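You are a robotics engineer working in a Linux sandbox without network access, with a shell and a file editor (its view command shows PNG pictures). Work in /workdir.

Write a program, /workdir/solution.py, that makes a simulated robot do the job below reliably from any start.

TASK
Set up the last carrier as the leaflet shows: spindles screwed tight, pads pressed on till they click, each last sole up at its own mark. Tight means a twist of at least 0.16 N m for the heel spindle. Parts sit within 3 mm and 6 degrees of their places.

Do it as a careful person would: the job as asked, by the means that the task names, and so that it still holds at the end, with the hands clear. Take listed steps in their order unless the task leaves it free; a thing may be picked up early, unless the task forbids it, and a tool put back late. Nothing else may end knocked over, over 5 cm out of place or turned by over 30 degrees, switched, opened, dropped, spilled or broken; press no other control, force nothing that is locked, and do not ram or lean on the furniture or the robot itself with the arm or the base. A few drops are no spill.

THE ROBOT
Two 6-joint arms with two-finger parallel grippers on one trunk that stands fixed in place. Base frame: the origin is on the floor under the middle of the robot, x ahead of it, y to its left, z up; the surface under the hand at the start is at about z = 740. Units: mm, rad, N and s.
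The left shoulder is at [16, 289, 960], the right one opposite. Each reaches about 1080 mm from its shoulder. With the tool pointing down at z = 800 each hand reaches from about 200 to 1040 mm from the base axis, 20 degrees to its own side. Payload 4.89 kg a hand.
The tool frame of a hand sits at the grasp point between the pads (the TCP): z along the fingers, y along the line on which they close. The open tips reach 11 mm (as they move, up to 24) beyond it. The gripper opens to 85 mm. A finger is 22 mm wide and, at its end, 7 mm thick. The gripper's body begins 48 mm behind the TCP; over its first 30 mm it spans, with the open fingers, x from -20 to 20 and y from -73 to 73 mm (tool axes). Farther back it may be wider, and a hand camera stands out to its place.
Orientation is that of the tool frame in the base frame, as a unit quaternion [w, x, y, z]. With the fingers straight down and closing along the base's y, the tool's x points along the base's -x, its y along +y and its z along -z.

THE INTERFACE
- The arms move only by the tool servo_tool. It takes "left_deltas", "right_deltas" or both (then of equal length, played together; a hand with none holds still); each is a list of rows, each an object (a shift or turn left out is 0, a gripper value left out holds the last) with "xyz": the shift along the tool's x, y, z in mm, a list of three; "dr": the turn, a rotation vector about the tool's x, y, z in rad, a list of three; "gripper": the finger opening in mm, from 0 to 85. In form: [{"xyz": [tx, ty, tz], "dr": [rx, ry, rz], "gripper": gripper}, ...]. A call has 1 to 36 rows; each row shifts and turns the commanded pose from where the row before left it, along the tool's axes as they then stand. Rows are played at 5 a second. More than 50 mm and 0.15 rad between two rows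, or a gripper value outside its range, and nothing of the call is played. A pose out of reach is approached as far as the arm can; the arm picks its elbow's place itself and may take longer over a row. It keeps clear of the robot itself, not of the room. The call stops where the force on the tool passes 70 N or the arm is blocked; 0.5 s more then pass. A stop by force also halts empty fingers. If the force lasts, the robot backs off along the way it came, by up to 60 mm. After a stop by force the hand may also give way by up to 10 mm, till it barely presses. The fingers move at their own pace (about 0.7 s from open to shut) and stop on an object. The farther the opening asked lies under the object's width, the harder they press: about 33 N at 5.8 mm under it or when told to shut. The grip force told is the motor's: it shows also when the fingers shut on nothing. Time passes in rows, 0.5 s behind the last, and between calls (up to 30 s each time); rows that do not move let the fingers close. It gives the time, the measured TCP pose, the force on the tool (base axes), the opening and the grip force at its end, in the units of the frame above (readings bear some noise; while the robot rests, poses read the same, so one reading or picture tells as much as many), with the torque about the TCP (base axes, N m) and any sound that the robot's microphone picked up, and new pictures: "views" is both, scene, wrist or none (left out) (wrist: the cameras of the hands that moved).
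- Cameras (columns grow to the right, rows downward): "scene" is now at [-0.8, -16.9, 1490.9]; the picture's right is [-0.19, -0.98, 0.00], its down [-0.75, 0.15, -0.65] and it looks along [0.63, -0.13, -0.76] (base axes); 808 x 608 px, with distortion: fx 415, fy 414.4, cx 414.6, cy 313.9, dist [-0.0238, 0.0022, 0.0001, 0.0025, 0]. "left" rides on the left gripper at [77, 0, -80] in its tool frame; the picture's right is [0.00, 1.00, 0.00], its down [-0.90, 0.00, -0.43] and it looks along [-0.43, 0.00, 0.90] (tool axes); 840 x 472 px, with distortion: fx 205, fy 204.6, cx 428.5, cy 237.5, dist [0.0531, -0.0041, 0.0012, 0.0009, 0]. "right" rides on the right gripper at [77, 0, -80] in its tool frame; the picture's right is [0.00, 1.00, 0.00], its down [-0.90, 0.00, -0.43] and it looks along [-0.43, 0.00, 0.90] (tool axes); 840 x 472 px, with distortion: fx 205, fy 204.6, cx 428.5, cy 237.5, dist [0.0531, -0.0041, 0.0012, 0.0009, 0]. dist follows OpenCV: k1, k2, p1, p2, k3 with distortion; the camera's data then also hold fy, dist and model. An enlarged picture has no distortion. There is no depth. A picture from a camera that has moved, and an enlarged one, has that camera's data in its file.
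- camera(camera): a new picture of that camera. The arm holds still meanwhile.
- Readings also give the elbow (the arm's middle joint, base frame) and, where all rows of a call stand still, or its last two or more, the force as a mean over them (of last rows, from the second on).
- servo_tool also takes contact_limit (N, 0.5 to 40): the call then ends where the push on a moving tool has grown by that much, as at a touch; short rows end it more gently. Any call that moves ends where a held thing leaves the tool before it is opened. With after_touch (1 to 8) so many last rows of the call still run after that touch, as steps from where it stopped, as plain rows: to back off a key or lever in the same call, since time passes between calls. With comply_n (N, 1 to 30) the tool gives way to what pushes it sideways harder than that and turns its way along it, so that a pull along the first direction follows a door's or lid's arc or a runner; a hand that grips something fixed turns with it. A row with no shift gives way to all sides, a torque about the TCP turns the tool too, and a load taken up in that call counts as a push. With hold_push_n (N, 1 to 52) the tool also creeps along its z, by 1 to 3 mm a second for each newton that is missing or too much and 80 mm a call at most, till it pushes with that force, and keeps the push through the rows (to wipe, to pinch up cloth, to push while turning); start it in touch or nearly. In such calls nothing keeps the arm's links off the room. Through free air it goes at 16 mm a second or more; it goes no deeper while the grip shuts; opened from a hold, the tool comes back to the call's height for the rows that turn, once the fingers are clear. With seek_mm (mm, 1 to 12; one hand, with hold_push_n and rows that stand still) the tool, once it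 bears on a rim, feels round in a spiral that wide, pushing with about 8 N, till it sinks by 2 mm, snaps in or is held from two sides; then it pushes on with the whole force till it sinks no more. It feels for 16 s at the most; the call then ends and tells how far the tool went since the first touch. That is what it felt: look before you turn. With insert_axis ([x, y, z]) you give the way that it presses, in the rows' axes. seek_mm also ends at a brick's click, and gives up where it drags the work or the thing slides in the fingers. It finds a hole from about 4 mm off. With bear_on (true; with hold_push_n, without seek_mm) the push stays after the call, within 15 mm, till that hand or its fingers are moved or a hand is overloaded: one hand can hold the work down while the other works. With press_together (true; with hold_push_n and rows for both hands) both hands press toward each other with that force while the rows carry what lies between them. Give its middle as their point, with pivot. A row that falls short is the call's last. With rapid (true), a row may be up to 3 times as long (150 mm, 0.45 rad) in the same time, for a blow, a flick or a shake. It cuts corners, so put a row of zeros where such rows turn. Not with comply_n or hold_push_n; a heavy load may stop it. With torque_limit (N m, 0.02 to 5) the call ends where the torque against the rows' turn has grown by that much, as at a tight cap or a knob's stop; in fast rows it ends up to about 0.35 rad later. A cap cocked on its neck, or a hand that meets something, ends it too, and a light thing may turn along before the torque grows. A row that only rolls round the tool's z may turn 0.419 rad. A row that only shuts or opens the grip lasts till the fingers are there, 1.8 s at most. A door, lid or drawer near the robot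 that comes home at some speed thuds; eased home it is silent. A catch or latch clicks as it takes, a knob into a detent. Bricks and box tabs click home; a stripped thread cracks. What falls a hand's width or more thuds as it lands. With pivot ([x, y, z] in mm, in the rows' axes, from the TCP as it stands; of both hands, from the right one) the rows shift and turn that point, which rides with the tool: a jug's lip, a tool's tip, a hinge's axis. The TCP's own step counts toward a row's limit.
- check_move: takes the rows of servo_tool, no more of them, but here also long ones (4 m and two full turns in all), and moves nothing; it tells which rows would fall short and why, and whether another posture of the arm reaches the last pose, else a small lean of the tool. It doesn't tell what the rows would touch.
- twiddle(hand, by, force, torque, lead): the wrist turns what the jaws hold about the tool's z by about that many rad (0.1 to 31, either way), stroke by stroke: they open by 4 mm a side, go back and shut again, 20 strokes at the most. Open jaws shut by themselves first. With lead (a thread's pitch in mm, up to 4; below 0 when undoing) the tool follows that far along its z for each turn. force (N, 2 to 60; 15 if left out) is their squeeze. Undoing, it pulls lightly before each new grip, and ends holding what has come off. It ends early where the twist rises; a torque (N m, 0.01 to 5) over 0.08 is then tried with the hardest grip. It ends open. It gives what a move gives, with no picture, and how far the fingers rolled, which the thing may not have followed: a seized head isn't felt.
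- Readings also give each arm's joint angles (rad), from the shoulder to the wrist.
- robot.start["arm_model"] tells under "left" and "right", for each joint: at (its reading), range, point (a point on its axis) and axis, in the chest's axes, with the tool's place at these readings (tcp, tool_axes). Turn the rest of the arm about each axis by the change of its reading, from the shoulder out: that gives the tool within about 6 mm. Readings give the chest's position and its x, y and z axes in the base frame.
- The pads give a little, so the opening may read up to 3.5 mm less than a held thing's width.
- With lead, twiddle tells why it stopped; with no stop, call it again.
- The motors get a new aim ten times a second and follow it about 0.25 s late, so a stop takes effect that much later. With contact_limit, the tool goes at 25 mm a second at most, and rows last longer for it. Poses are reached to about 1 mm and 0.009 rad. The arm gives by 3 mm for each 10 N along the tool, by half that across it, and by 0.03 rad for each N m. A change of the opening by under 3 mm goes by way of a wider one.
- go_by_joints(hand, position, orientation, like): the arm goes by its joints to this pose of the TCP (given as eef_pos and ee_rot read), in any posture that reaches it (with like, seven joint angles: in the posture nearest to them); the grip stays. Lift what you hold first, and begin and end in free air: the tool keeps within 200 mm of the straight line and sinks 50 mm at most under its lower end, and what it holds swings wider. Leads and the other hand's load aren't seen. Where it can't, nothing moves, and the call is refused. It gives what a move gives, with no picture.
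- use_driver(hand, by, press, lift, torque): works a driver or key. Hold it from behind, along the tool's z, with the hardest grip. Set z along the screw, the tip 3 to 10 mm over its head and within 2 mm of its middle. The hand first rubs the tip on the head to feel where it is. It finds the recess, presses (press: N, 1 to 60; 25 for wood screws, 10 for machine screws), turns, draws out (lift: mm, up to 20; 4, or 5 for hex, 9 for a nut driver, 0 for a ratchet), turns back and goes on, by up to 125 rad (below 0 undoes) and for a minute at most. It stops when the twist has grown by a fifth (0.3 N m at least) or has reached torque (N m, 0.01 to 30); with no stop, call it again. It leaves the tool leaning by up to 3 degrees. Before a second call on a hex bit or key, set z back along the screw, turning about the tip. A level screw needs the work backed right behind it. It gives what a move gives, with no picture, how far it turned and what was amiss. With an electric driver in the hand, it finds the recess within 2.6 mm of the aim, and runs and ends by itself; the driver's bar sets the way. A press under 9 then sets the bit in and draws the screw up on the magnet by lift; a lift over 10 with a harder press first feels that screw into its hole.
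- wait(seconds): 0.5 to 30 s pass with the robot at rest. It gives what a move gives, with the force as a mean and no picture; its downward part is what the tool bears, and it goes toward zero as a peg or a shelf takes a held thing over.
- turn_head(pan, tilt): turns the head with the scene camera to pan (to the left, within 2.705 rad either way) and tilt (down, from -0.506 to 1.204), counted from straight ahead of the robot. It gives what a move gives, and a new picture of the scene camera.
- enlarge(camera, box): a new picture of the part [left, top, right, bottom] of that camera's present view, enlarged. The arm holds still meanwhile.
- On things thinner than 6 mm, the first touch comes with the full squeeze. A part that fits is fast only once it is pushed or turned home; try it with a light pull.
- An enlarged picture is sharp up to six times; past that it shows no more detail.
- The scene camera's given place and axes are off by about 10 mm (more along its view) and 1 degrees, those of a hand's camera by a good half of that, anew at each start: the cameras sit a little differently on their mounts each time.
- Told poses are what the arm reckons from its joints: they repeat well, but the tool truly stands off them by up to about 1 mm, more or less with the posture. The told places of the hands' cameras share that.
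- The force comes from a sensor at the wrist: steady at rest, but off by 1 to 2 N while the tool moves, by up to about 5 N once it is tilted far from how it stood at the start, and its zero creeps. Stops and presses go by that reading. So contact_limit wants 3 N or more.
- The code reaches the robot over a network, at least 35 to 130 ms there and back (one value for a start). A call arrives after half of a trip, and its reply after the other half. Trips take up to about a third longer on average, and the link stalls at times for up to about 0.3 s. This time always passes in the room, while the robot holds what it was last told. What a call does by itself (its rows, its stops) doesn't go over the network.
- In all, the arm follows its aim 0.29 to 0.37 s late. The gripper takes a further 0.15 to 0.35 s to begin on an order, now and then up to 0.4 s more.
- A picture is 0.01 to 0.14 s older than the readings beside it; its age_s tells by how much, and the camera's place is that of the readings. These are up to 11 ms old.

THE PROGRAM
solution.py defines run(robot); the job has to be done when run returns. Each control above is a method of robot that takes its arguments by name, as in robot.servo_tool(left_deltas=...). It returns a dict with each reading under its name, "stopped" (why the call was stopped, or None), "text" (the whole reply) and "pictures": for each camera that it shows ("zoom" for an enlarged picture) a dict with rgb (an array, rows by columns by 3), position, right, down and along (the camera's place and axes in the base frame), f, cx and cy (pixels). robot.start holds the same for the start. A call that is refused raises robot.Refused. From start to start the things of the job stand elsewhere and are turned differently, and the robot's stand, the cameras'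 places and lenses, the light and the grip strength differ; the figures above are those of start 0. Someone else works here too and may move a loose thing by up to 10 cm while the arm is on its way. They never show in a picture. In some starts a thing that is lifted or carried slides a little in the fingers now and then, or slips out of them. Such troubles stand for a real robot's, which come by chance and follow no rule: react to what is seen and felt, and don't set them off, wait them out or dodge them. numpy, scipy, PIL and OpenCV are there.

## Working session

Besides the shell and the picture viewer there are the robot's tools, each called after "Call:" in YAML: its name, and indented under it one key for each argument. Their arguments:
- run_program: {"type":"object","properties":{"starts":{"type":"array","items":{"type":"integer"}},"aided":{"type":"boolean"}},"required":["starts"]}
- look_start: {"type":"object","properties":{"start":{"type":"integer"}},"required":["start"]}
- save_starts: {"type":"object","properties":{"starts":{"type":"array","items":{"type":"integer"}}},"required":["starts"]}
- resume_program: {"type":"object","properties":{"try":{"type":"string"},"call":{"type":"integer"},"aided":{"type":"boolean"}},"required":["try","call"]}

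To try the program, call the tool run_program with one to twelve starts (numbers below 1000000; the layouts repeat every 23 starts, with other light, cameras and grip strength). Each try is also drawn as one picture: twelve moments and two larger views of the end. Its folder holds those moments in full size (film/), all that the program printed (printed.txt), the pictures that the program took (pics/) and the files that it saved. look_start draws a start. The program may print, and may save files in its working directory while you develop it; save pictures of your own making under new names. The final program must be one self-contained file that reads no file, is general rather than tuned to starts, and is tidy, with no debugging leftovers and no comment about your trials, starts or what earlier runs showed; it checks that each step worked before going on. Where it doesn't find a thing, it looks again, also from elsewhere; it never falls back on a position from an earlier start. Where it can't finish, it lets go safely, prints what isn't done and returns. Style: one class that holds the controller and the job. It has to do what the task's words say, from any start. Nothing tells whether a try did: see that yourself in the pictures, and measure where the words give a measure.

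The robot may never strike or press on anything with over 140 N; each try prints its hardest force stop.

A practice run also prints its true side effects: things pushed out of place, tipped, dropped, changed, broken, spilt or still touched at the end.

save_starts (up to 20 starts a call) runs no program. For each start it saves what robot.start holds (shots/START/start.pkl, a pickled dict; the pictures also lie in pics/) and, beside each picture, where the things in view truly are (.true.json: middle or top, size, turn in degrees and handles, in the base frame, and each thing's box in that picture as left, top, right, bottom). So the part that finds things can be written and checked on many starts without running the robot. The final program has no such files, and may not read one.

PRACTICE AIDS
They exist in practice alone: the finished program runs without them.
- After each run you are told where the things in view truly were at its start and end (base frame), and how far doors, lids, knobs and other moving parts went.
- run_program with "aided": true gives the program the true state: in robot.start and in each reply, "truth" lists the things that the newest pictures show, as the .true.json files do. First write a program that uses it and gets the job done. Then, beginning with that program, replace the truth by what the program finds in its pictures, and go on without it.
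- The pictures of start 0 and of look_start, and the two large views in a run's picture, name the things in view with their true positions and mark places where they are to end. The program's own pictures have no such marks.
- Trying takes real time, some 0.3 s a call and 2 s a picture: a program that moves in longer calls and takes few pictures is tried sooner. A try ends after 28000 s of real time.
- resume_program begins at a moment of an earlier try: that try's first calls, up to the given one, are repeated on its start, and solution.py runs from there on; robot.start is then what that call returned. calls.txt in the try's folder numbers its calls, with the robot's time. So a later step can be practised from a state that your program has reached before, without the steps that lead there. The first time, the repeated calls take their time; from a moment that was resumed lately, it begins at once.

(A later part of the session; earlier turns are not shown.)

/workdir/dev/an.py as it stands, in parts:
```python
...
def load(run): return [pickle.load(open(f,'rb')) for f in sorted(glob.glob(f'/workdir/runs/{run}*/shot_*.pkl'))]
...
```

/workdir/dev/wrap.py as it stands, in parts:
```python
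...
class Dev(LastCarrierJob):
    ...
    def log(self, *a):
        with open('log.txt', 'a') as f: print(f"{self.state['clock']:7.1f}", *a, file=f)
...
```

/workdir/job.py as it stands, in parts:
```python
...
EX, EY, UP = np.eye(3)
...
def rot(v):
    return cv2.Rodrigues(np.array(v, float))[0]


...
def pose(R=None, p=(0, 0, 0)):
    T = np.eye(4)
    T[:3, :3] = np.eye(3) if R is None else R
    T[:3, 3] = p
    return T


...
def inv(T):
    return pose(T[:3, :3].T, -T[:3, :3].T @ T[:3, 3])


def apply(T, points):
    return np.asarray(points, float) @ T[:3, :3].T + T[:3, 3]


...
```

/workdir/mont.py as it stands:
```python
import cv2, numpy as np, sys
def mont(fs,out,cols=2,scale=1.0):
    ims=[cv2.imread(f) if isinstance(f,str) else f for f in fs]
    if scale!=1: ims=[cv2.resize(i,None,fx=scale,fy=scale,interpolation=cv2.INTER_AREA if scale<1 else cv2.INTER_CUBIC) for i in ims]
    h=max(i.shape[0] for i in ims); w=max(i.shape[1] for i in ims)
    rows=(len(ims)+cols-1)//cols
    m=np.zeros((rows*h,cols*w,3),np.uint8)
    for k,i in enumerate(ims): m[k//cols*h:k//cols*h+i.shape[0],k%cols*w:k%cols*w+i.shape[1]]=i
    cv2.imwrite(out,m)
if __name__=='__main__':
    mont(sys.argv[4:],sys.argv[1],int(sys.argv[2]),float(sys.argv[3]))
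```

```bash
cd /workdir && cat > dev/g1.py <<'E'
import re,glob,sys
import numpy as np
for run in sorted(glob.glob('runs/02[12]_start*')):
    L=open(run+'/log.txt').read().split('\n'); out=[]; cur=None
    for l in L:
        m=re.match(r'\s*[\d.]+ (\d+) (\S+) ([lr]) \d+ (\{.*?\})? ?\[(.*?)\] F \[(.*?)\]',l)
        if not m: continue
        who=m.group(2); F=np.array(m.group(6).split(),float); p=np.array(m.group(5).split(),float)
        if 'thread_on' in who or 'push_home' in who:
            if cur is None: cur=[m.group(1)+m.group(3)]
            cur.append(f'{F[2]:.0f}')
        elif cur: out.append(cur); cur=None
    print(run)
    for c in out[:9]: print('   ',' '.join(c[:40]))
E
python3 dev/g1.py
```

```text
runs/021_start1
    607l 1 0 0 0 1 1
    656l 0 0 0 0 0 0
    719l -5 -5 -5 -5 -3 -5
    795l 0 0 0 0
runs/021_start10
    543l 0 0 0 1 0 1
    592l 0 0 1 1 1 0
    710l 0 0 0 0 0 1
runs/021_start11
    566l -0 -0 -1
    612l -1 -1 -1 -0
    673l -1 -1 -1 -1
    734l -1 -1 -1
runs/021_start2
    548l 1 1 0 0 0 0 0 0 0
    600l 1 0 0 0 0 1 0 0 1 0 1 0
    674r -5 -4 -5 -5 -5 -5 -5 -4 -5
    743l -0 -0 0 -0
runs/021_start3
runs/021_start4
    615l -1 -0 -0 0
    665l -1 -1 -1 -1 -0 -1 -1 -0 -1 -1 -0 -1 -1 -1 -0 -1 -1 -1 -1 -1 -1 -1 -1 0 -1 -1 -1 -0 -1 -1 -0 -1 -1 -1 -1 -1 -0 -0 -1
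    751l -6 -6 -5 -5 -6 -6 -7 -5 -5 -5 -6 -5 -6 -4 -5 -4 -4 -5 -6 -5 -5 -4 -4 -5 -6 -5 -5 -6 -5 -5 -6 -4 -5 -6 -6 -5 -6 -5 -5
    1147l -1 -0 -0 -0
    1208l -0 -1 -0 -0
    1270l -0 -0 -0 -1
runs/021_start5
    527l 1 1 0 0
    574l 0 0 1 1
    635l 0 0 0 0 0 1 0 1 1 1 0 0 1 1 1 1 1 1 1 1 1 1 2 2 1 2 2 1 1 1 1 1 1 0 0 0 0 0 0
    723l -5 -5 -4 -5 -5 -5 -5 -5 -4 -5 -4 -4 -4 -4 -4 -4 -3 -4 -5 -4 -4 -5 -4 -1 -2 -2 -1 -2 -3 -2 -2 -3 -2 -3 -3 -4 -4 -3 -3
    880l 0 0 0 0 0 0
    960l 1 1 1
runs/021_start6
    621l 1 1 1 1 1 1
    692l 0 0 0 0
    753l 0 0 0 0
    825l 1 1 0 1
runs/021_start8
    546l 1 1 1
    592l 1 1 2 0
    643r -5 -5 -5 -6 -6 -6
    709l 1 1 1
runs/021_start9
    568l 1 1 1 1
    615l 1 1 1 0
    676l 0 0 2 1
    737l 1 1 1 1
runs/022_start11
    284l -0 -0 -1 -1 -1 -0 3
    305l -3
    315l -3
    325l -3 -4 -6 -3
    338l 3
    362l -6 -6 -6 -6 -5 -5 -4 -4 -5 -4
    400l -6 -6 -5 -5 -4 -6 -5 -5 -6 -4
    438l -6 -6 -5 -6 -5 -6 -6 -5 -6 -5 -5 -6 -4 -5 -6 -6 -4 -4 -4 -4 -5 -5 -5 -5 -4 -2 -5 -5 -6 -5 -5 -6 -3 -3 -4 -3 -3 -5 -3
    509l -6 -6 -6 -6 -6 -5 -6
runs/022_start2
    343l 0 1 0 0 0 0 0 1 1 0 1 0 1 1 1 1 1 -0 1 0 -0 1 0 0 1 0 0 0 1 1 0 1 -0 -0 1 0 1 1 -0
    406l -5 -5 -5 -6 -5 -5 -6 -6 -5 -4 -5 -4 -4 -4 -5 -5 -5 -4 -5 -5 -4 -4 -3 -3 -2 -2 -3 -1 -2 -3 -2 -2 -2 -1 -2 -2 -2 -3 -3
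    466l -5 -5 -5 -6
    484l -2
    494l 3
    504l -1 -0 -2 0 -0 -2 -0 0 -3 9
    523l 3
    533l 3
    557l 4
runs/022_start5
    322l 0 0 0 3
    340l -2
    350l -2
    360l 1
    370l -4
    394l -5 -5 -5 -5 -4 -5 -5 -5 -5 -4 -5 -5 -4 -5 -5 6
    438l -5 -5 -5 -5 -4 -5 -4 -5 -2
    475l -5 -5 -5 -5 -5 -4 -5
    496l -4
runs/022_start6
    430l 0 1 1 5
    448l -4
    458l -4
    468l -4 -5 -5 -4
    481l 5
    505l -5 -5 -5 -5 -5 -5 -3 -5 -5 -2
    543l -5 -5 -4 -5 -5 -5 -4 -5 -4 -5 -4 -4 -5 -4 -3 -4 -5 -5 -5 -4 -3 -4 -3 -4 -5 -4 -4 -5 -4 -5 -5 -4 -4 -3 -3 -5 -2 -3 -5
    621l -5 -5 -5 -2
    653l -5 -5 -5 -5 -4 -4 -5 -5 -5 -2 -4 -5 -2
```

```bash
cd /workdir && cat dev/t2.py dev/t6.py dev/u.py; python3 dev/t2.py 022_start2 'last' 325 | head -30; cat runs/022_start2/printed.txt | head -40
```

```text
from u import *
run=sys.argv[1]; name=sys.argv[2]; prev=None
for f in sorted(glob.glob(f'/workdir/runs/{run}/view_*.pkl')):
    v=Record(**pickle.load(open(f,'rb'))); n=int(f[-8:-4])
    if n<int(sys.argv[3]): continue
    pl=[t for t in v.truth if t['name']=='carrier plate']
    if pl: P=pose(rot(np.radians(pl[0]['yaw'])*UP),pl[0]['centre'][:2]+[761])
    s=[(apply(inv(P),t['centre']).round(1).tolist(),round(t['yaw']-pl[0]['yaw']) if pl else 0,t['tilt']) for t in v.truth if name in t['name']]
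    if s and s!=prev: print(n,v.who,s); prev=s
from u import *
rows=[]
for run in sys.argv[1:]:
    fits=pickle.load(open(f'/workdir/runs/{run}/fits.pkl','rb'))
    log=open(f'/workdir/runs/{run}/log.txt').read().split('\n')
    import re
    n=0
    for i,l in enumerate(log):
        m=re.match(r'\s*[\d.]+ (\d+) look \w+ confirm',l)
        if m and 'seen_at last' in log[i+1]:
            n=int(m.group(1)); v=Record(**pickle.load(open(f'/workdir/runs/{run}/view_{n:04d}.pkl','rb')))
            a=[list(map(float,x.split())) for x in re.findall(r'\[([-\d. e]+)\]',log[i+1])]; q=float(log[i+1].split()[4])
            pl=[t for t in v.truth if t['name']=='carrier plate']
            if not pl or q<0.85: continue
            P=pose(rot(np.radians(pl[0]['yaw'])*UP),pl[0]['centre'][:2]+[761])
            t=min((t for t in v.truth if t['name'].endswith('last')),key=lambda t:np.linalg.norm(apply(inv(P),t['centre'])-a[0]))
            c=apply(inv(P),t['centre']); col=min(COLUMNS,key=lambda x:abs(x-c[0]))
            rows.append((c[0]-col-(0.8 if 'right' in t['name'] else -0.8),a[1][0],-71*a[2][2],a[2][1],a[1][2],q))
R=np.array(rows); print(R[np.argsort(R[:,0])].round(2)[::2]); g=R[np.abs(R[:,0])<2.5]; print('err x',np.std(g[:,1]-g[:,0]),'err yaw',np.std(g[:,2]-g[:,0]),'mean',np.std((g[:,1]+g[:,2])/2-g[:,0]),'truth',np.std(g[:,0]))
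import sys, glob, pickle; sys.path[:0]=['/workdir']
from job import *
from mont import mont
np.set_printoptions(precision=2, suppress=True, linewidth=170)
def bgr(a): return np.ascontiguousarray(np.clip(a,0,255).astype(np.uint8)[...,::-1])
def fake(n=2):
    class R: start=pickle.load(open(f'/workdir/shots/{n}/start.pkl','rb')); Refused=NotImplementedError
    return LastCarrierJob(R)
def views(run,who=''):
    out=[]
    for f in sorted(glob.glob(f'/workdir/runs/{run}/view_*.pkl')):
        v=Record(**pickle.load(open(f,'rb')))
        if who not in v.who: continue
        v.raw=cv2.imdecode(v.raw,1); v.rgb=cv2.GaussianBlur(v.raw.astype(np.float32),(0,0),0.7)*v.gains; v.n=int(f[-8:-4]); v.run=run; out.append(screens(v))
    return out
def state(run,name):
    j=fake(int(run.split('start')[1])%23 if int(run.split('start')[1])%23<12 else 2); vars(j).update(pickle.load(open(f'/workdir/runs/{run}/state_{name}.pkl','rb'))[1])
    return j
def dots(im,uv,c=(0,0,255),r=1):
    for u in np.reshape(uv,(-1,2)):
        if np.abs(u).max()<5000: cv2.circle(im,(int(round(u[0]*8)),int(round(u[1]*8))),r*8,c,1,cv2.LINE_AA,3)
    return im
def truthT(v,name):
    return [(t,apply(inv(v.frame),t['centre'])) for t in v.truth if name in t['name']]
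def screens(v):
    v.screens=[(inv(v.pose)@inv(v.frame)@T,hand_boxes(o)) for T,o in v.hands.values()]; return v
def draw(im,j,part,v,c=(0,255,0),s=1):
    e=j.contour(part,part.pose,v); ok=j.in_sight(v,e.at)
    for p in project(v,e.at[ok])*s+(s-1)/2: cv2.circle(im,(int(round(p[0])),int(round(p[1]))),0,c,-1)
    return im
def crop(j,part,v,size=240,half=None):
    uv=project(v,apply(part.pose,part.rings.reshape(-1,3))); c=(uv.min(0)+uv.max(0))/2; h=half or np.ptp(uv,axis=0).max()*0.65+5; s=size/2/h
    M=np.array([[s,0,size/2-s*c[0]],[0,s,size/2-s*c[1]]]); im=cv2.warpAffine(bgr(v.rgb*(150/max(np.percentile(v.rgb,80),40))),M,(size,size),flags=cv2.INTER_CUBIC)
    e=j.contour(part,part.pose,v); ok=j.in_sight(v,e.at)
    for p in project(v,e.at[ok])@M[:,:2].T+M[:,2]: cv2.circle(im,(int(round(p[0])),int(round(p[1]))),0,(0,255,0),-1)
    return im
def label(im,t): cv2.putText(im,t,(3,12),0,0.42,(255,255,255),1); return im
STANDS={0:(760,-146,-134),1:(797,-33,-135),2:(690,-68,-135),3:(832,-68,-135),5:(797,-104,-135),7:(486,490,-90),9:(726,-104,-135)}
def put(j,h,T):
    B=j.frame[h]@T; x,y,z,w=Rotation.from_matrix(B[:3,:3]).as_quat(); j.state[h+'_eef_pos']=B[:3,3]; j.state[h+'_ee_rot']=[w,x,y,z]
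def bench(n,pads=((-206,-204),(-121,-204),(199,-157),(130,-177))):
    j=fake(); x,y,a=STANDS[n] if n in STANDS else n; j.frame={k:pose(rot(np.radians(a)*UP),[x,y,761]) for k in j.frame}; j.plate=np.eye(4); j.parts=[]
    for h in HANDS: put(j,h,j.parking_pose(h))
    for x in (260,320,380,440): j.parts+=[new_part('spindle',pose(p=[-x,-182,8])),new_part('post',pose(p=[x,-182,8]))]
    j.parts+=[new_part('pad',pose(p=[*p,-12])) for p in pads]+[new_part('tag',pose(p=[0,-182.5,2]))]
    for c,f,x in (('blue','L',-410),('yellow','L',-280),('blue','R',280),('yellow','R',410)): j.parts.append(new_part('last',lying((x,4.5),np.radians(98 if f=='R' else 82),1 if f=='R' else -1),c,f))
    for p,x in zip(j.parts[-4:],(52,-156,156,-52)): p.column=x
    j.fixtures=[block(110,18,-12,8)+[s*350,-182,0] for s in (1,-1)]+[block(28,12,-12,2)+[0,-182,0]]
    return j
def desc(T): return f'tilt {np.arccos(-T[2,2].clip(-1,1)):.2f} yaw {np.degrees(heading(-T[:3,0])):.0f}'
326 pass_last/measure_last [([-280.7, 4.9, 18.0], 82, 102), ([328.8, -43.1, 213.0], 28, 177), ([-409.4, 4.9, 18.0], 82, 102), ([280.0, 4.2, 18.0], 98, 102)]
334 pass_last/measure_last [([-280.7, 4.9, 18.0], 82, 102), ([328.1, -42.4, 211.0], 28, 177), ([-409.4, 4.9, 18.0], 82, 102), ([280.0, 4.2, 18.0], 98, 102)]
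340 set_last/line_up [([-280.7, 4.9, 18.0], 82, 102), ([-50.9, 14.1, 163.0], 90, 178), ([-409.4, 4.9, 18.0], 82, 102), ([280.0, 4.2, 18.0], 98, 102)]
392 set_last/line_up [([-280.7, 4.9, 18.0], 82, 102), ([-50.9, 9.9, 159.0], 90, 167), ([-410.1, 4.2, 18.0], 82, 102), ([280.0, 4.2, 18.0], 98, 102)]
397 check_last/measure_last [([-280.7, 4.9, 18.0], 82, 102), ([325.3, -45.3, 214.0], 30, 167), ([-410.1, 4.2, 18.0], 82, 102), ([280.0, 4.2, 18.0], 98, 102)]
403 set_last/line_up [([-280.7, 4.9, 18.0], 82, 102), ([-50.2, 12.0, 160.0], 90, 178), ([-410.1, 4.2, 18.0], 82, 102), ([280.0, 4.2, 18.0], 98, 102)]
452 set_last/line_up [([-280.7, 4.9, 18.0], 82, 102), ([-50.2, 9.2, 160.0], 91, 171), ([-410.1, 4.2, 18.0], 82, 102), ([280.0, 4.2, 18.0], 98, 102)]
457 check_last/measure_last [([-280.7, 4.9, 18.0], 82, 102), ([326.7, -45.3, 215.0], 30, 171), ([-410.1, 4.2, 18.0], 82, 102), ([280.0, 4.2, 18.0], 98, 102)]
463 set_last/line_up [([-280.7, 4.9, 18.0], 82, 102), ([-46.0, 16.3, 163.0], 87, 179), ([-410.1, 4.2, 18.0], 82, 102), ([280.0, 4.2, 18.0], 98, 102)]
477 confirm/view_of [([-280.7, 4.9, 18.0], 82, 102), ([-46.7, 15.6, 79.0], 87, 178), ([-410.1, 4.2, 18.0], 82, 102), ([280.0, 4.2, 18.0], 98, 102)]
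516 confirm/view_of [([-280.7, 4.9, 18.0], 82, 102), ([-46.7, 14.1, 79.0], 86, 179), ([-410.1, 4.2, 18.0], 82, 102), ([280.0, 4.2, 18.0], 98, 102)]
526 confirm/view_of [([-280.7, 4.9, 18.0], 82, 102), ([-48.1, 15.6, 79.0], 88, 178), ([-410.1, 4.2, 18.0], 82, 102), ([280.0, 4.2, 18.0], 98, 102)]
541 follow_plate/view_from_above [([-280.7, 4.9, 18.0], 82, 102), ([-46.7, 15.6, 79.0], 87, 178), ([-410.1, 4.2, 18.0], 82, 102), ([280.0, 4.2, 18.0], 98, 102)]
570 confirm/view_of [([-280.7, 4.9, 18.0], 82, 102), ([-46.7, 15.6, 79.0], 86, 179), ([-410.1, 4.2, 18.0], 82, 102), ([280.0, 4.2, 18.0], 98, 102)]
580 confirm/view_of [([-280.7, 4.9, 18.0], 82, 102), ([-46.7, 15.6, 79.0], 87, 179), ([-410.1, 4.2, 18.0], 82, 102), ([280.0, 4.2, 18.0], 98, 102)]
590 confirm/view_of [([-280.7, 4.9, 18.0], 82, 102), ([-46.7, 15.6, 79.0], 87, 178), ([-410.1, 4.2, 18.0], 82, 102), ([280.0, 4.2, 18.0], 98, 102)]
605 follow_plate/view_from_above [([-280.7, 4.9, 18.0], 82, 102), ([-46.0, 14.8, 79.0], 86, 178), ([-410.1, 4.2, 18.0], 82, 102), ([280.0, 4.2, 18.0], 98, 102)]
633 confirm/view_of [([-280.7, 4.9, 18.0], 82, 102), ([-46.7, 14.1, 79.0], 87, 180), ([-410.1, 4.2, 18.0], 82, 102), ([280.0, 4.2, 18.0], 98, 102)]
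643 confirm/view_of [([-280.0, 4.2, 18.0], 82, 102), ([-47.4, 14.8, 79.0], 88, 178), ([-410.1, 4.2, 18.0], 82, 102), ([280.0, 4.2, 18.0], 98, 102)]
662 confirm/view_of [([-280.0, 4.2, 18.0], 82, 102), ([-46.7, 14.1, 79.0], 87, 179), ([-410.1, 4.2, 18.0], 82, 102), ([280.0, 4.2, 18.0], 98, 102)]
672 confirm/view_of [([-280.0, 4.2, 18.0], 82, 102), ([-47.4, 14.8, 79.0], 88, 178), ([-410.1, 4.2, 18.0], 82, 102), ([280.0, 4.2, 18.0], 98, 102)]
687 follow_plate/view_from_above [([-280.0, 4.2, 18.0], 82, 102), ([-46.7, 15.6, 79.0], 87, 178), ([-410.1, 4.2, 18.0], 82, 102), ([280.0, 4.2, 18.0], 98, 102)]
709 confirm/view_of [([-280.0, 4.2, 18.0], 82, 102), ([-47.4, 14.8, 79.0], 87, 178), ([-410.1, 4.2, 18.0], 82, 102), ([280.0, 4.2, 18.0], 98, 102)]
728 confirm/view_of [([-280.0, 4.2, 18.0], 82, 102), ([-47.4, 14.8, 79.0], 87, 179), ([-410.1, 4.2, 18.0], 82, 102), ([280.0, 4.2, 18.0], 98, 102)]
741 confirm/view_of [([-280.0, 4.2, 18.0], 82, 102), ([-48.8, 14.8, 79.0], 89, 178), ([-410.1, 4.2, 18.0], 82, 102), ([280.0, 4.2, 18.0], 98, 102)]
751 confirm/view_of [([-280.0, 4.2, 18.0], 82, 102), ([-47.4, 14.8, 79.0], 88, 178), ([-410.1, 4.2, 18.0], 82, 102), ([280.0, 4.2, 18.0], 98, 102)]
775 follow_plate/view_from_above [([-280.0, 4.2, 18.0], 82, 102), ([-46.7, 15.6, 79.0], 87, 179), ([-410.1, 4.2, 18.0], 82, 102), ([280.0, 4.2, 18.0], 98, 102)]
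794 confirm/view_of [([-280.0, 4.2, 18.0], 82, 102), ([-47.4, 14.8, 79.0], 88, 178), ([-410.1, 4.2, 18.0], 82, 102), ([280.0, 4.2, 18.0], 98, 102)]
804 confirm/view_of [([-280.0, 4.2, 18.0], 82, 102), ([-46.7, 15.6, 79.0], 87, 178), ([-410.1, 4.2, 18.0], 82, 102), ([280.0, 4.2, 18.0], 98, 102)]
833 confirm/view_of [([-280.0, 4.2, 18.0], 82, 102), ([-46.0, 14.8, 79.0], 86, 179), ([-410.1, 4.2, 18.0], 82, 102), ([280.0, 4.2, 18.0], 98, 102)]
[step 4 call 291: the tag does not go in]
[step 5 call 387: the last jams on its spindle]
[step 5 call 447: the last does not go on its spindle]
[step 5 call 534: the last does not sit right on its spindle]
[step 5 call 598: the last does not sit right on its spindle]
[step 5 call 680: the last does not sit right on its spindle]
[step 5 call 768: the last does not sit right on its spindle]
[step 5 call 841: the last does not sit right on its spindle]
Traceback (most recent call last):
  File "solution.py", line 2126, in work
    self.attempt(*steps[13][1:])
    ~~~~~~~~~~~~^^^^^^^^^^^^^^^^
  File "solution.py", line 2071, in attempt
    try: super().attempt(guard(bring), guard(finish))
         ~~~~~~~~~~~~~~~^^^^^^^^^^^^^^^^^^^^^^^^^^^^^
  File "solution.py", line 1967, in attempt
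    return finish(part)
  File "solution.py", line 2066, in g
    try: return f(*a)
                ~^^^^
  File "solution.py", line 1903, in seat_last
    raise RuntimeError('the last does not sit right on its spindle')
RuntimeError: the last does not sit right on its spindle

clock 1452 wall 1957
```

```bash
cd /workdir && cat > dev/g2.py <<'E'
from u import *
import re
for run in sorted(glob.glob('/workdir/runs/02[12]_start*')):
    fits=pickle.load(open(run+'/fits.pkl','rb')); seen=set()
    for f in sorted(glob.glob(run+'/view_*.pkl')):
        v=Record(**pickle.load(open(f,'rb'))); n=int(f[-8:-4])
        if 'line_up' not in v.who: continue
        ts=[t for t in v.truth if t['name'].endswith('last') and t['centre'][2]>880]
        pl=[t for t in v.truth if t['name']=='carrier plate']
        if not ts or not pl: continue
        t=ts[0]; P=pose(rot(np.radians(pl[0]['yaw'])*UP),pl[0]['centre'][:2]+[761]); c=apply(inv(P),t['centre'])
        h=min(v.hands,key=lambda h:np.linalg.norm(v.hands[h][0][:3,3]-t['centre'])); T,o=v.hands[h]; T=inv(P)@T
        print(run[-9:],n,t['name'][:16],h[0],'tool-mid',(T[:3,3]-c).round(1),'lean',round(float(np.degrees(np.arcsin(T[1,2]))),1),round(float(np.degrees(np.arcsin(T[0,2]))),1),'w',o,'tilt',t['tilt'],'yaw',round(t['yaw']-pl[0]['yaw']))
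E
cd dev && python3 g2.py
```

```text
21_start1 604 right-foot yello l tool-mid [  0.4 -27.2  28. ] lean 8.1 0.1 w 63.7 tilt 179 yaw 90
21_start1 653 right-foot blue  l tool-mid [ -0.3 -27.3  26.6] lean 8.1 0.9 w 65.1 tilt 179 yaw 90
21_start1 716 left-foot yellow l tool-mid [  2.1 -24.1  27.8] lean 7.9 0.3 w 64.4 tilt 179 yaw 90
21_start1 792 left-foot blue l l tool-mid [  1.3 -25.8  27.6] lean 7.7 0.6 w 66.0 tilt 180 yaw 90
1_start10 540 right-foot yello l tool-mid [ -1.9 -26.5  25.8] lean 8.7 0.7 w 64.0 tilt 179 yaw 91
1_start10 589 right-foot blue  l tool-mid [ -1.5 -27.1  25.5] lean 8.6 0.7 w 65.1 tilt 180 yaw 90
1_start10 707 left-foot yellow l tool-mid [  0.2 -49.7  25.7] lean 8.8 0.9 w 59.7 tilt 178 yaw 90
1_start11 563 right-foot yello l tool-mid [ -0.8 -26.5  27.5] lean 8.3 -0.4 w 64.0 tilt 179 yaw 90
1_start11 609 right-foot blue  l tool-mid [ -1.  -26.7  26.4] lean 8.6 0.2 w 65.6 tilt 179 yaw 90
1_start11 670 left-foot yellow l tool-mid [  0.9 -28.1  26.4] lean 8.0 0.5 w 63.2 tilt 180 yaw 90
1_start11 731 left-foot blue l l tool-mid [  0.9 -28.6  26.9] lean 7.1 0.4 w 64.8 tilt 180 yaw 90
21_start2 545 right-foot yello l tool-mid [ -2.1 -25.1  23.4] lean 9.6 0.9 w 64.4 tilt 178 yaw 90
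21_start2 597 right-foot blue  l tool-mid [ -1.3 -26.7  24.2] lean 8.3 0.2 w 65.5 tilt 179 yaw 90
21_start2 671 left-foot yellow r tool-mid [  0.9 -33.7  23.8] lean 8.6 0.7 w 61.2 tilt 180 yaw 90
21_start2 740 left-foot blue l l tool-mid [  0.9 -27.2  26.2] lean 6.9 0.7 w 65.5 tilt 179 yaw 90
21_start4 612 right-foot yello l tool-mid [ -0.7 -26.9  24.3] lean 9.0 1.4 w 64.1 tilt 179 yaw 91
21_start4 659 right-foot blue  l tool-mid [ -0.1 -29.   27.1] lean 8.7 1.1 w 64.8 tilt 178 yaw 92
21_start4 662 right-foot blue  l tool-mid [  0.5 -29.9  26.2] lean 11.1 2.5 w 64.8 tilt 178 yaw 93
21_start4 748 right-foot blue  l tool-mid [  0.4 -25.2  29.7] lean 10.8 2.8 w 64.3 tilt 167 yaw 93
21_start4 1144 right-foot blue  l tool-mid [ -0.8 -27.4  24.6] lean 8.5 1.7 w 65.5 tilt 179 yaw 90
21_start4 1205 left-foot yellow l tool-mid [  0.8 -26.7  25.8] lean 8.3 -0.1 w 64.1 tilt 179 yaw 90
21_start4 1267 left-foot blue l l tool-mid [  1.2 -28.9  25. ] lean 7.9 0.4 w 64.8 tilt 180 yaw 90
21_start5 524 right-foot yello l tool-mid [ -1.4 -27.3  26.3] lean 8.1 0.0 w 63.6 tilt 180 yaw 90
21_start5 571 right-foot blue  l tool-mid [ -1.4 -27.4  24.4] lean 8.9 0.8 w 65.2 tilt 179 yaw 90
21_start5 632 left-foot yellow l tool-mid [  0.3 -33.5  29.7] lean 8.7 0.1 w 61.2 tilt 178 yaw 90
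21_start5 720 left-foot yellow l tool-mid [ -0.6 -33.6  37.5] lean 8.9 0.0 w 60.8 tilt 165 yaw 89
21_start5 877 left-foot yellow l tool-mid [ -0.3 -35.8  24.4] lean 9.4 0.6 w 61.2 tilt 178 yaw 90
21_start5 954 left-foot blue l l tool-mid [  0.7 -29.1  26. ] lean 8.1 0.7 w 64.8 tilt 180 yaw 90
21_start5 957 left-foot blue l l tool-mid [  0.8 -30.8  23.7] lean 12.7 1.1 w 64.8 tilt 176 yaw 90
21_start6 618 right-foot yello l tool-mid [  0.8 -31.3  29.8] lean 7.2 1.3 w 62.0 tilt 177 yaw 93
21_start6 689 right-foot blue  l tool-mid [ -0.7 -27.3  25.1] lean 8.4 -0.0 w 65.2 tilt 179 yaw 90
21_start6 750 left-foot yellow l tool-mid [  1.3 -27.6  25.6] lean 8.1 -0.1 w 63.6 tilt 179 yaw 90
21_start6 822 left-foot blue l l tool-mid [  0.6 -27.2  24.9] lean 7.8 -0.0 w 65.2 tilt 180 yaw 91
21_start8 543 right-foot yello l tool-mid [ -1.1 -25.6  25.9] lean 8.1 0.9 w 64.5 tilt 179 yaw 91
21_start8 589 right-foot blue  l tool-mid [  0.4 -24.1  27.5] lean 6.8 -1.1 w 66.7 tilt 180 yaw 90
21_start8 640 left-foot yellow r tool-mid [  0.5 -34.6  23.4] lean 8.3 0.6 w 61.3 tilt 180 yaw 90
21_start8 706 left-foot blue l l tool-mid [  0.6 -27.1  24.9] lean 8.0 -0.1 w 65.6 tilt 179 yaw 90
21_start9 565 right-foot yello l tool-mid [ -0.5 -28.8  26.7] lean 8.5 0.4 w 63.2 tilt 179 yaw 90
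21_start9 612 right-foot blue  l tool-mid [ -1.  -28.4  25.4] lean 9.2 0.6 w 64.8 tilt 179 yaw 90
21_start9 673 left-foot yellow l tool-mid [  0.8 -27.5  26.1] lean 9.1 0.7 w 63.7 tilt 179 yaw 90
21_start9 734 left-foot blue l l tool-mid [  1.  -28.8  27.1] lean 8.0 0.1 w 64.8 tilt 180 yaw 90
2_start11 281 right-foot yello l tool-mid [ -1.4 -25.3  25.5] lean 8.6 1.0 w 64.0 tilt 178 yaw 90
2_start11 348 right-foot yello l tool-mid [ -0.4 -26.6  26.3] lean 9.0 1.0 w 63.6 tilt 180 yaw 90
2_start11 359 right-foot yello l tool-mid [ -1.7 -27.6  26.2] lean 9.4 2.8 w 63.6 tilt 178 yaw 90
2_start11 386 right-foot yello l tool-mid [ -0.6 -29.1  27.2] lean 9.6 2.7 w 63.2 tilt 179 yaw 90
2_start11 397 right-foot yello l tool-mid [ -1.6 -29.6  26.7] lean 9.8 4.9 w 63.2 tilt 178 yaw 90
2_start11 424 right-foot yello l tool-mid [ -1.1 -30.8  27.5] lean 10.3 4.6 w 62.4 tilt 180 yaw 90
2_start11 435 right-foot yello l tool-mid [ -1.8 -31.4  27.2] lean 10.5 6.0 w 62.4 tilt 179 yaw 90
2_start11 495 right-foot yello l tool-mid [ -2.1 -24.7  32.2] lean 10.4 5.9 w 62.0 tilt 163 yaw 90
2_start11 506 right-foot yello l tool-mid [ -0.8 -32.5  24.8] lean 25.6 4.3 w 62.0 tilt 178 yaw 90
2_start11 530 right-foot yello l tool-mid [ -0.6 -34.   25.6] lean 26.1 4.2 w 62.0 tilt 179 yaw 91
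2_start11 541 right-foot yello l tool-mid [ -1.9 -34.   25.4] lean 25.5 5.8 w 62.0 tilt 179 yaw 90
2_start11 574 right-foot yello l tool-mid [ -1.6 -35.7  26.8] lean 25.9 5.7 w 61.6 tilt 180 yaw 90
2_start11 585 right-foot yello l tool-mid [ -2.1 -35.9  27.6] lean 24.9 6.3 w 61.6 tilt 179 yaw 90
2_start11 609 right-foot yello l tool-mid [ -2.1 -37.8  27.7] lean 25.4 6.0 w 61.2 tilt 180 yaw 90
2_start11 620 right-foot yello l tool-mid [ -3.  -37.2  27.6] lean 24.7 7.5 w 61.2 tilt 179 yaw 89
2_start11 693 right-foot yello l tool-mid [ -2.2 -33.7  30.4] lean 24.9 7.3 w 61.2 tilt 171 yaw 89
2_start11 704 right-foot yello l tool-mid [ -4.1 -38.6  24.3] lean 33.9 8.2 w 61.2 tilt 180 yaw 87
22_start2 340 right-foot yello l tool-mid [ -2.1 -25.5  24.1] lean 8.5 0.5 w 64.4 tilt 178 yaw 90
22_start2 392 right-foot yello l tool-mid [ -1.4 -21.2  27.2] lean 8.4 0.4 w 64.1 tilt 167 yaw 90
22_start2 403 right-foot yello l tool-mid [ -1.6 -26.4  21.8] lean 21.3 0.4 w 64.1 tilt 178 yaw 90
22_start2 452 right-foot yello l tool-mid [ -1.6 -22.7  23.5] lean 21.2 -0.1 w 64.1 tilt 171 yaw 91
22_start2 463 right-foot yello l tool-mid [ -2.9 -26.5  19.2] lean 30.4 0.8 w 64.1 tilt 179 yaw 87
22_start5 319 right-foot yello l tool-mid [ -1.1 -25.2  24.9] lean 9.1 1.0 w 64.4 tilt 179 yaw 90
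22_start5 380 right-foot yello l tool-mid [ -0.3 -26.7  25.6] lean 9.2 0.9 w 63.6 tilt 179 yaw 90
22_start5 391 right-foot yello l tool-mid [ -1.5 -27.1  25.7] lean 9.2 1.4 w 63.6 tilt 179 yaw 90
22_start5 424 right-foot yello l tool-mid [ -0.5 -29.5  27.5] lean 8.9 1.4 w 62.9 tilt 180 yaw 90
22_start5 435 right-foot yello l tool-mid [ -0.8 -29.5  27. ] lean 9.6 2.0 w 62.9 tilt 179 yaw 89
22_start5 461 right-foot yello l tool-mid [ -0.7 -31.   28.8] lean 9.6 1.8 w 62.4 tilt 180 yaw 90
22_start5 472 right-foot yello l tool-mid [ -1.6 -30.8  28.3] lean 10.1 2.1 w 62.4 tilt 180 yaw 90
22_start5 506 right-foot yello l tool-mid [ -2.1 -31.5  30. ] lean 10.7 2.1 w 62.4 tilt 180 yaw 90
22_start5 517 right-foot yello l tool-mid [ -1.9 -32.6  29.3] lean 11.9 2.2 w 62.4 tilt 179 yaw 89
22_start5 547 right-foot yello l tool-mid [ -1.8 -33.7  30.7] lean 11.5 1.9 w 61.6 tilt 179 yaw 90
22_start5 558 right-foot yello l tool-mid [ -1.6 -35.   30.5] lean 12.9 2.3 w 61.6 tilt 179 yaw 90
22_start5 582 right-foot yello l tool-mid [ -2.2 -36.   31.9] lean 12.6 2.2 w 61.2 tilt 180 yaw 90
22_start5 593 right-foot yello l tool-mid [ -1.6 -36.8  30.9] lean 13.7 1.9 w 61.2 tilt 179 yaw 90
22_start5 660 right-foot yello l tool-mid [ -1.3 -32.3  36.1] lean 13.8 1.8 w 61.2 tilt 166 yaw 89
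22_start5 671 right-foot yello l tool-mid [ -1.6 -39.   28. ] lean 26.4 2.1 w 61.2 tilt 179 yaw 90
22_start5 701 right-foot yello l tool-mid [ -1.8 -41.6  29.8] lean 26.6 2.2 w 61.2 tilt 180 yaw 90
22_start5 712 right-foot yello l tool-mid [ -1.5 -42.4  30. ] lean 27.3 2.7 w 61.2 tilt 180 yaw 90
22_start6 427 right-foot yello l tool-mid [ -0.1 -28.1  24.9] lean 8.6 0.7 w 63.6 tilt 179 yaw 90
22_start6 491 right-foot yello l tool-mid [  0.4 -28.2  26. ] lean 8.6 0.5 w 63.2 tilt 180 yaw 91
22_start6 502 right-foot yello l tool-mid [ -1.2 -28.2  26.8] lean 8.4 1.3 w 63.2 tilt 180 yaw 89
22_start6 529 right-foot yello l tool-mid [ -0.9 -29.9  27.3] lean 8.8 1.1 w 62.8 tilt 180 yaw 90
22_start6 540 right-foot yello l tool-mid [ -1.5 -30.2  27.5] lean 9.0 1.4 w 62.8 tilt 180 yaw 89
22_start6 607 right-foot yello l tool-mid [ -0.5 -24.4  31.4] lean 8.7 1.5 w 62.4 tilt 163 yaw 91
22_start6 618 right-foot yello l tool-mid [ -1.1 -31.5  23.3] lean 25.0 2.0 w 62.4 tilt 179 yaw 90
22_start6 639 right-foot yello l tool-mid [ -0.8 -33.4  25.8] lean 25.1 1.7 w 62.4 tilt 179 yaw 90
22_start6 650 right-foot yello l tool-mid [ -1.3 -33.6  24.9] lean 25.7 3.1 w 62.4 tilt 179 yaw 90
22_start6 680 right-foot yello l tool-mid [ -1.4 -36.2  25.7] lean 25.7 3.2 w 61.6 tilt 179 yaw 91
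22_start6 691 right-foot yello l tool-mid [ -2.3 -35.8  24.5] lean 26.9 3.3 w 61.6 tilt 180 yaw 90
22_start6 718 right-foot yello l tool-mid [ -0.9 -36.8  26.5] lean 26.9 3.4 w 61.2 tilt 179 yaw 90
22_start6 729 right-foot yello l tool-mid [ -1.8 -37.4  26.5] lean 27.3 4.4 w 61.2 tilt 179 yaw 90
22_start6 759 right-foot yello l tool-mid [ -1.8 -37.7  27.2] lean 27.7 4.2 w 61.2 tilt 180 yaw 90
22_start6 770 right-foot yello l tool-mid [ -3.  -38.   27.8] lean 27.5 5.0 w 61.2 tilt 180 yaw 90
22_start6 821 right-foot yello l tool-mid [ -2.2 -36.8  28.8] lean 27.6 4.8 w 61.2 tilt 175 yaw 90
22_start6 832 right-foot yello l tool-mid [ -2.1 -38.7  29.6] lean 32.3 4.8 w 61.2 tilt 176 yaw 88
22_start6 888 right-foot yello l tool-mid [ -2.1 -38.9  26. ] lean 33.1 4.4 w 61.6 tilt 179 yaw 90
22_start6 899 right-foot yello l tool-mid [ -2.1 -38.   27.2] lean 32.3 5.2 w 61.6 tilt 179 yaw 90
```

```bash
cd /workdir && ./lg 021_start1 698 722 '!look|fit' m | cut -c1-170; echo; ./lg 021_start2 652 674 '!look|fit' m | cut -c1-170; echo; ./lg 021_start2 586 612 '!look|fit' m | cut -c1-170
```

```text
699 travel/move r 14 [325 -23.1 234.5] F [1.4 0.4 -2.9] M [0.29 -0.09 -0.3] w 58.9 26.2
701 travel/move l 26 [349.3 -74.4 320.4] F [-0.3 0.3 0.5] M [0.04 -0.16 0.02] w 76.4 0.1
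 sight measure_last last 0.87 in tool [20.83 -15.58 13.45] moved [1.89 -0.81 2.93] [-0.03 0.03 0.02]
704 pass_last/move l 5 [347.3 -69.8 278.0] F [-0.7 0.3 0.3] M [0.02 -0.15 0.02] w 76.4 0.0
705 pass_last/feel l 9 {6} [343.8 -65.5 238.1] F [-0.6 0.3 -0.1] M [-0.02 -0.09 0.04] w 76.4 0.0
706 pass_last/fingers l 2 [343.7 -65.5 238.4] F [-1.1 -0.4 1] M [0.08 -0.43 -0.05] w 64.4 25.5
707 pass_last/fingers r 2 [325.1 -22.9 234.3] F [2.2 0.5 0.3] M [0.16 -0.19 -0.28] w 69.9 0.0
708 pass_last/move r 8 [378.9 48.7 235.2] F [1.6 0.8 1.6] M [0.15 -0.19 -0.17] w 69.9 0.1
709 pass_last/fingers r 2 [378.9 48.8 235.1] F [1.2 0.5 1.5] M [0.21 -0.24 -0.21] w 85.1 0.0
 sight measure_last last 0.92 in tool [-23.34 -0.72 28.83] moved [0.07 -0.27 0.49] [-0.01 -0.01 0]
713 travel/move r 20 [1006.4 173.4 360.4] F [0.9 -0.3 -1.1] M [-0.01 0.07 0.02] w 85.1 0.1
715 travel/move l 17 [-156.2 -7.3 186.2] F [-0.5 0.4 -5.6] M [-0.07 -0.04 0.03] w 64.4 25.7
 sight check_hold last 0.68 in tool [-22.96 -0.37 29.51] moved [0.4 0.34 0.68] [0 0.02 0]
 sight check_hold last 0.71 in tool [-22.93 -0.44 29.51] moved [0.43 0.28 0.68] [0 0.02 0]
717 line_up/move l 3 [-157.7 -8.1 186.3] F [-0.4 0 -5] M [-0.08 -0.06 0.03] w 64.4 25.6
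718 line_up/feel l 7 {6} [-156.3 -8.4 153.0] F [-0.7 -0.1 -4.7] M [-0.02 -0.12 0.03] w 64.4 25.9
719 thread_on/move l 3 [-157.3 -7.5 149.8] F [-0.4 -0.2 -4.8] M [-0.06 -0.07 0.03] w 64.4 25.9
720 thread_on/force l 3 [-157.3 -7.5 149.8] F [-0.3 0 -4.6] M [-0.04 -0.03 0.04] w 64.4 26.2
721 thread_on/feel l 36 {4.0} [-156.7 -7.9 140.9] F [-0.1 0.1 -4.8] M [-0.04 -0.13 0.03] w 64.4 25.7 TOUCH11 
722 thread_on/force l 3 [-156.6 -8.0 141.3] F [0.1 -0.1 -4.8] M [-0.06 -0.16 0.04] w 64.4 26.1

652 rise/move l 9 [-298.1 24.7 75.7] F [0.7 -0.4 -4.9] M [0.11 0.13 -0.04] w 58.0 33.1
654 travel/move l 28 [346.4 -39.3 238.7] F [1.3 -1.9 -5.8] M [0.04 -0.23 0.1] w 57.6 32.5
656 travel/move r 23 [282.2 -39.6 321.0] F [0.3 -1.3 0.6] M [0.14 0.16 0.03] w 76.0 0.1
 sight measure_last last 0.89 in tool [23.26 -14.2 8.89] moved [1.52 0.03 5.34] [-0.04 -0.07 0]
659 pass_last/move r 5 [285.0 -36.2 281.5] F [0.4 -0.9 0.9] M [0.13 0.14 0.04] w 76.0 0.0
660 pass_last/feel r 8 {6} [291.5 -33.1 242.2] F [0.5 -0.6 0.5] M [0.09 0.11 0.04] w 76.0 0.0
661 pass_last/fingers r 2 [291.2 -33.2 242.1] F [0 -1.8 1.4] M [1.14 0.15 0.22] w 61.2 33.2
662 pass_last/fingers l 2 [345.8 -39.5 238.4] F [2.1 -1.6 -1.8] M [0.16 -0.04 0.21] w 70.9 0.0
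663 pass_last/move l 9 [365.0 -127.9 238.6] F [1.2 -1.5 -0.5] M [0.18 -0.01 0.15] w 70.9 0.0
664 pass_last/fingers l 2 [364.9 -127.7 238.5] F [1.3 -1 -0.4] M [0.17 -0.03 0.15] w 85.0 0.0
 sight measure_last last 0.91 in tool [-31.11 0.36 29.74] moved [0.79 0.58 0.39] [-0.02 0 0.01]
668 travel/move l 32 [-355.2 -655.1 359.9] F [1.4 -0.9 -0.1] M [0 0.08 -0.01] w 85.0 0.1
670 travel/move r 16 [-154.6 -19.5 186.5] F [0.3 -0.9 -5.1] M [0.01 0.14 0.03] w 61.2 32.3
 sight check_hold last 0.87 in tool [-31.16 -0.82 29.55] moved [-0.05 -1.18 -0.2] [0 0 0]
672 line_up/move r 3 [-153.8 -20.2 186.6] F [0.6 -0.9 -4.8] M [0.06 0.11 0.03] w 61.2 32.9
673 line_up/feel r 7 {6} [-155.5 -20.4 152.3] F [1.4 -1 -4.6] M [0.02 0.21 0.05] w 61.2 32.9
674 thread_on/move r 3 [-154.0 -20.0 149.4] F [0.8 -0.9 -4.7] M [0.03 0.14 0.02] w 61.2 32.7

586 pass_last/feel l 9 {6} [304.0 -52.1 237.2] F [0.2 -0.4 0] M [0.08 -0.01 0.02] w 76.0 0.0
587 pass_last/fingers l 2 [304.6 -52.6 237.2] F [0.5 -1.6 0.6] M [0.59 0.06 0.03] w 65.5 33.1
588 pass_last/fingers r 2 [343.5 -27.1 234.1] F [-0.4 -2.5 -1.1] M [0.13 0.05 0.03] w 69.8 0.0
589 pass_last/move r 8 [332.5 62.2 234.3] F [0 -3.1 0.5] M [0.09 0.04 0.07] w 69.8 0.0
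590 pass_last/fingers r 2 [332.5 62.4 234.3] F [0.1 -3.2 0.3] M [0.15 0.04 0.04] w 85.0 0.1
 sight measure_last last 0.89 in tool [-24.7 0.95 28.45] moved [-0.52 0.32 0.26] [0.01 0 0]
594 travel/move r 22 [1000.9 156.2 360.9] F [1.1 -1.6 0.6] M [0.18 0.14 0] w 85.0 0.1
596 travel/move l 11 [156.6 -10.8 186.6] F [0.5 -0.7 0.2] M [0.04 0.04 -0.01] w 65.5 32.5
 sight check_hold last 0.74 in tool [-24.46 0.73 28.1] moved [0.25 -0.22 -0.35] [0 0.01 0]
 sight check_hold last 0.82 in tool [-23.61 0.13 27.77] moved [1.09 -0.84 -0.7] [0.02 0.01 0]
598 line_up/move l 3 [157.3 -11.5 186.9] F [0.4 -0.7 -0.2] M [0.01 0.02 -0.03] w 65.5 32.9
599 line_up/feel l 7 {6} [157 -11.3 151.9] F [0.6 -0.8 0.8] M [0.05 0.08 0.03] w 65.5 33.1
600 thread_on/move l 3 [157.6 -10.6 149.6] F [0.4 -0.7 0.6] M [0.08 0.01 -0.01] w 65.5 32.6
601 thread_on/force l 3 [157.6 -10.6 149.6] F [0 -1 0] M [0.14 0.04 -0.01] w 65.5 32.6
602 thread_on/feel l 36 {4.0} [157.0 -8.6 140.0] F [-0.8 2.1 0] M [0.18 0.15 -0.03] w 65.5 32.7 TOUCH13 
603 thread_on/force l 3 [156.8 -9.4 140.4] F [-0.5 3.3 0] M [0.2 0.17 -0.03] w 65.5 32.6
604 thread_on/move l 3 [157.0 -8.5 139.9] F [-1.5 1.8 0.1] M [0.16 0.17 -0.08] w 65.5 33.1
605 thread_on/feel l 31 {4.2} [156.7 -6.8 138.4] F [-0.6 2.8 0.6] M [0.16 0.1 -0.01] w 65.5 32.5 TOUCH5 
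606 thread_on/force l 3 [156.8 -7.7 138.8] F [-1.6 4 0.4] M [0.08 0.2 -0.12] w 65.5 32.6
607 thread_on/move l 3 [156.5 -7.3 138.5] F [-0.9 2.8 0.1] M [0 0.17 -0.03] w 65.5 32.8
608 thread_on/feel l 30 {4.5} [156.2 -5.5 136.8] F [-0.6 3.6 0.7] M [0.23 0.03 -0.05] w 65.5 32.8 TOUCH5 
609 thread_on/force l 3 [156.7 -5.7 137.3] F [-1.4 4.1 0.2] M [0.16 0.13 -0.11] w 65.5 32.6
610 thread_on/move l 3 [156.2 -5.5 137.1] F [-0.6 4.6 1] M [0.08 0.01 -0.04] w 65.5 32.3
611 thread_on/feel l 28 {4.8} [156.1 -4.9 119.1] F [-1.6 0.1 0.4] M [0.21 0.27 -0.13] w 65.2 32.9 TOUCH19 
612 press/feel l 11 {10} [156.0 -4.4 118.5] F [-2.6 -0.5 0.9] M [0.26 0.19 -0.17] w 65.2 32.7 TOUCH6 
```

```bash
cd /workdir && ./lg 021_start4 742 752 '!look|fit' m | cut -c1-170; echo; ./lg 021_start5 712 724 '!look|fit' m | cut -c1-170; echo;  ./lg 021_start8 624 644 '!look|fit' m | cut -c1-170; sed -n 1,3p runs/022_start2/calls.txt | cut -c1-300; sed -n 392,396p runs/022_start2/calls.txt | cut -c1-300
```

```text
742 travel/move r 29 [-0.0 31.3 338.0] F [-0.8 -1 0.2] M [-0.06 -0.15 -0.01] w 85.2 0.1
745 travel/move r 29 [958.4 165.3 363.9] F [0.1 -1.7 0.3] M [0.14 -0.13 0.01] w 85.2 0.1
747 travel/move l 25 [157.5 -10.0 185.2] F [2.3 -0.5 -6.1] M [0.08 0.22 0.04] w 64.3 42.9
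 sight check_hold last 0.14 in tool [-23.71 1.07 27.46] moved [0.04 -0.66 0.03] [0 0 0]
 sight check_hold last 0.42 in tool [-22.3 1.56 48.55] moved [1.24 -0.17 21.14] [0 -0.23 0]
749 line_up/move l 3 [155.8 -9.5 185.4] F [1.9 -0.3 -5.9] M [-0.01 0.28 0.06] w 64.3 43.0
750 line_up/feel l 7 {6} [156.8 -9.5 150.7] F [1.4 -1.1 -6.1] M [0.09 0.19 0.05] w 64.3 42.6
751 thread_on/move l 3 [156.7 -9.0 147.9] F [1.5 -1.1 -6] M [0.12 0.25 0.05] w 64.3 42.5
752 thread_on/force l 3 [156.4 -9.0 147.1] F [1.7 -1 -5.6] M [0.08 0.26 0.05] w 64.3 43.0

712 travel/move l 24 [-300.3 -758.7 353.7] F [0.3 -1 -5.1] M [0.09 -0.08 0.03] w 60.8 37.8
714 travel/move r 26 [0.5 -31.2 338.7] F [-0.9 0 -0.2] M [-0.16 -0.07 0] w 84.8 0.1
717 travel/move r 26 [729.3 170.3 361.0] F [-0.3 0 -0.4] M [-0.13 -0.1 0] w 84.8 0.0
719 travel/move l 23 [-157.2 -12.2 188.3] F [0.5 -0.3 -4.8] M [0.03 -0.1 0] w 60.8 37.7
 sight check_hold last 0.11 in tool [-23.14 -1.32 31.75] moved [0.44 -0.36 1.53] [0 0.01 0]
 sight check_hold last 0.46 in tool [-22 -2.1 50.61] moved [1.42 -1.16 20.43] [0.02 -0.18 -0.01]
721 line_up/move l 3 [-155.8 -11.3 187.7] F [0.1 -0.7 -4.9] M [-0.01 -0.04 0.02] w 60.8 37.6
722 line_up/feel l 7 {6} [-155.9 -11.7 155.1] F [0.4 -0.6 -4.4] M [-0.06 0.02 0.03] w 60.8 37.8
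723 thread_on/move l 4 [-155.4 -10.6 151.0] F [0.1 -0.6 -4.6] M [-0.02 -0.06 0.03] w 60.8 38.1
724 thread_on/force l 3 [-155.4 -10.6 151.0] F [0 -0.7 -4.7] M [-0.02 -0.05 0.03] w 60.8 37.4

625 travel/move r 23 [281.7 -38.2 321.3] F [-1.5 -0.3 -0.1] M [-0.01 -0.13 0] w 75.9 0.0
 sight measure_last last 0.87 in tool [21.98 -13.65 7.1] moved [1 0.44 4.05] [-0.03 0.03 0.01]
628 pass_last/move r 5 [286.5 -39.6 278.9] F [-1.5 0.7 0.4] M [-0.04 -0.18 0] w 75.9 0.1
629 pass_last/feel r 9 {6} [293.2 -38.1 239.1] F [-1.5 0.4 0.3] M [-0.04 -0.18 0] w 75.9 0.0
630 pass_last/fingers r 2 [293.6 -38.6 239.0] F [-1.5 0.8 0.7] M [0.64 -0.06 0.14] w 61.3 21.5
631 pass_last/fingers l 2 [347.0 -40.9 234.8] F [0.6 1.2 -1.4] M [0.06 -0.2 0.2] w 70.5 0.0
632 pass_last/move l 8 [364.6 -128.6 234.7] F [0 1.4 -0.5] M [0.08 -0.19 0.19] w 70.5 0.0
633 pass_last/fingers l 2 [364.6 -128.4 234.6] F [0.2 1.5 -0.7] M [0.16 -0.18 0.23] w 85.3 0.1
 sight measure_last last 0.86 in tool [-31.12 -0.8 29.36] moved [0.72 -0.34 0.47] [-0.01 0 0]
637 travel/move l 32 [-350.8 -661.1 357.2] F [1.4 -1.6 0.6] M [0.11 0.16 -0.02] w 85.3 0.1
639 travel/move r 15 [-156.5 -19.4 186.4] F [-1.6 0.8 -5.4] M [-0.17 -0.17 -0.02] w 61.3 21.9
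 sight check_hold last 0.66 in tool [-31.22 0.65 29.11] moved [-0.09 1.45 -0.25] [0 0.01 0]
 sight check_hold last 0.67 in tool [-28.61 0.33 33.67] moved [2.59 1.12 4.31] [0.01 0.08 0]
641 line_up/move r 3 [-156.5 -19.1 186.3] F [-1.1 0.6 -4.8] M [-0.16 -0.08 -0.02] w 61.3 21.9
642 line_up/feel r 7 {6} [-156.6 -18.1 152.6] F [-1.3 0.8 -4.8] M [-0.21 -0.18 -0.01] w 61.3 22.0
643 thread_on/move r 3 [-157.0 -17.6 149.5] F [-0.8 1 -5.1] M [-0.23 -0.09 -0.01] w 61.3 22.0
644 thread_on/force r 3 [-157.0 -17.6 149.6] F [-0.9 1 -5.1] M [-0.21 -0.11 -0.01] w 61.3 21.1
1 1.7 s servo_tool
2 1.9 s check_move
3 4.9 s servo_tool
392 702.3 s enlarge
393 702.4 s check_move
394 705.4 s servo_tool
395 705.5 s check_move
396 710.6 s servo_tool
```

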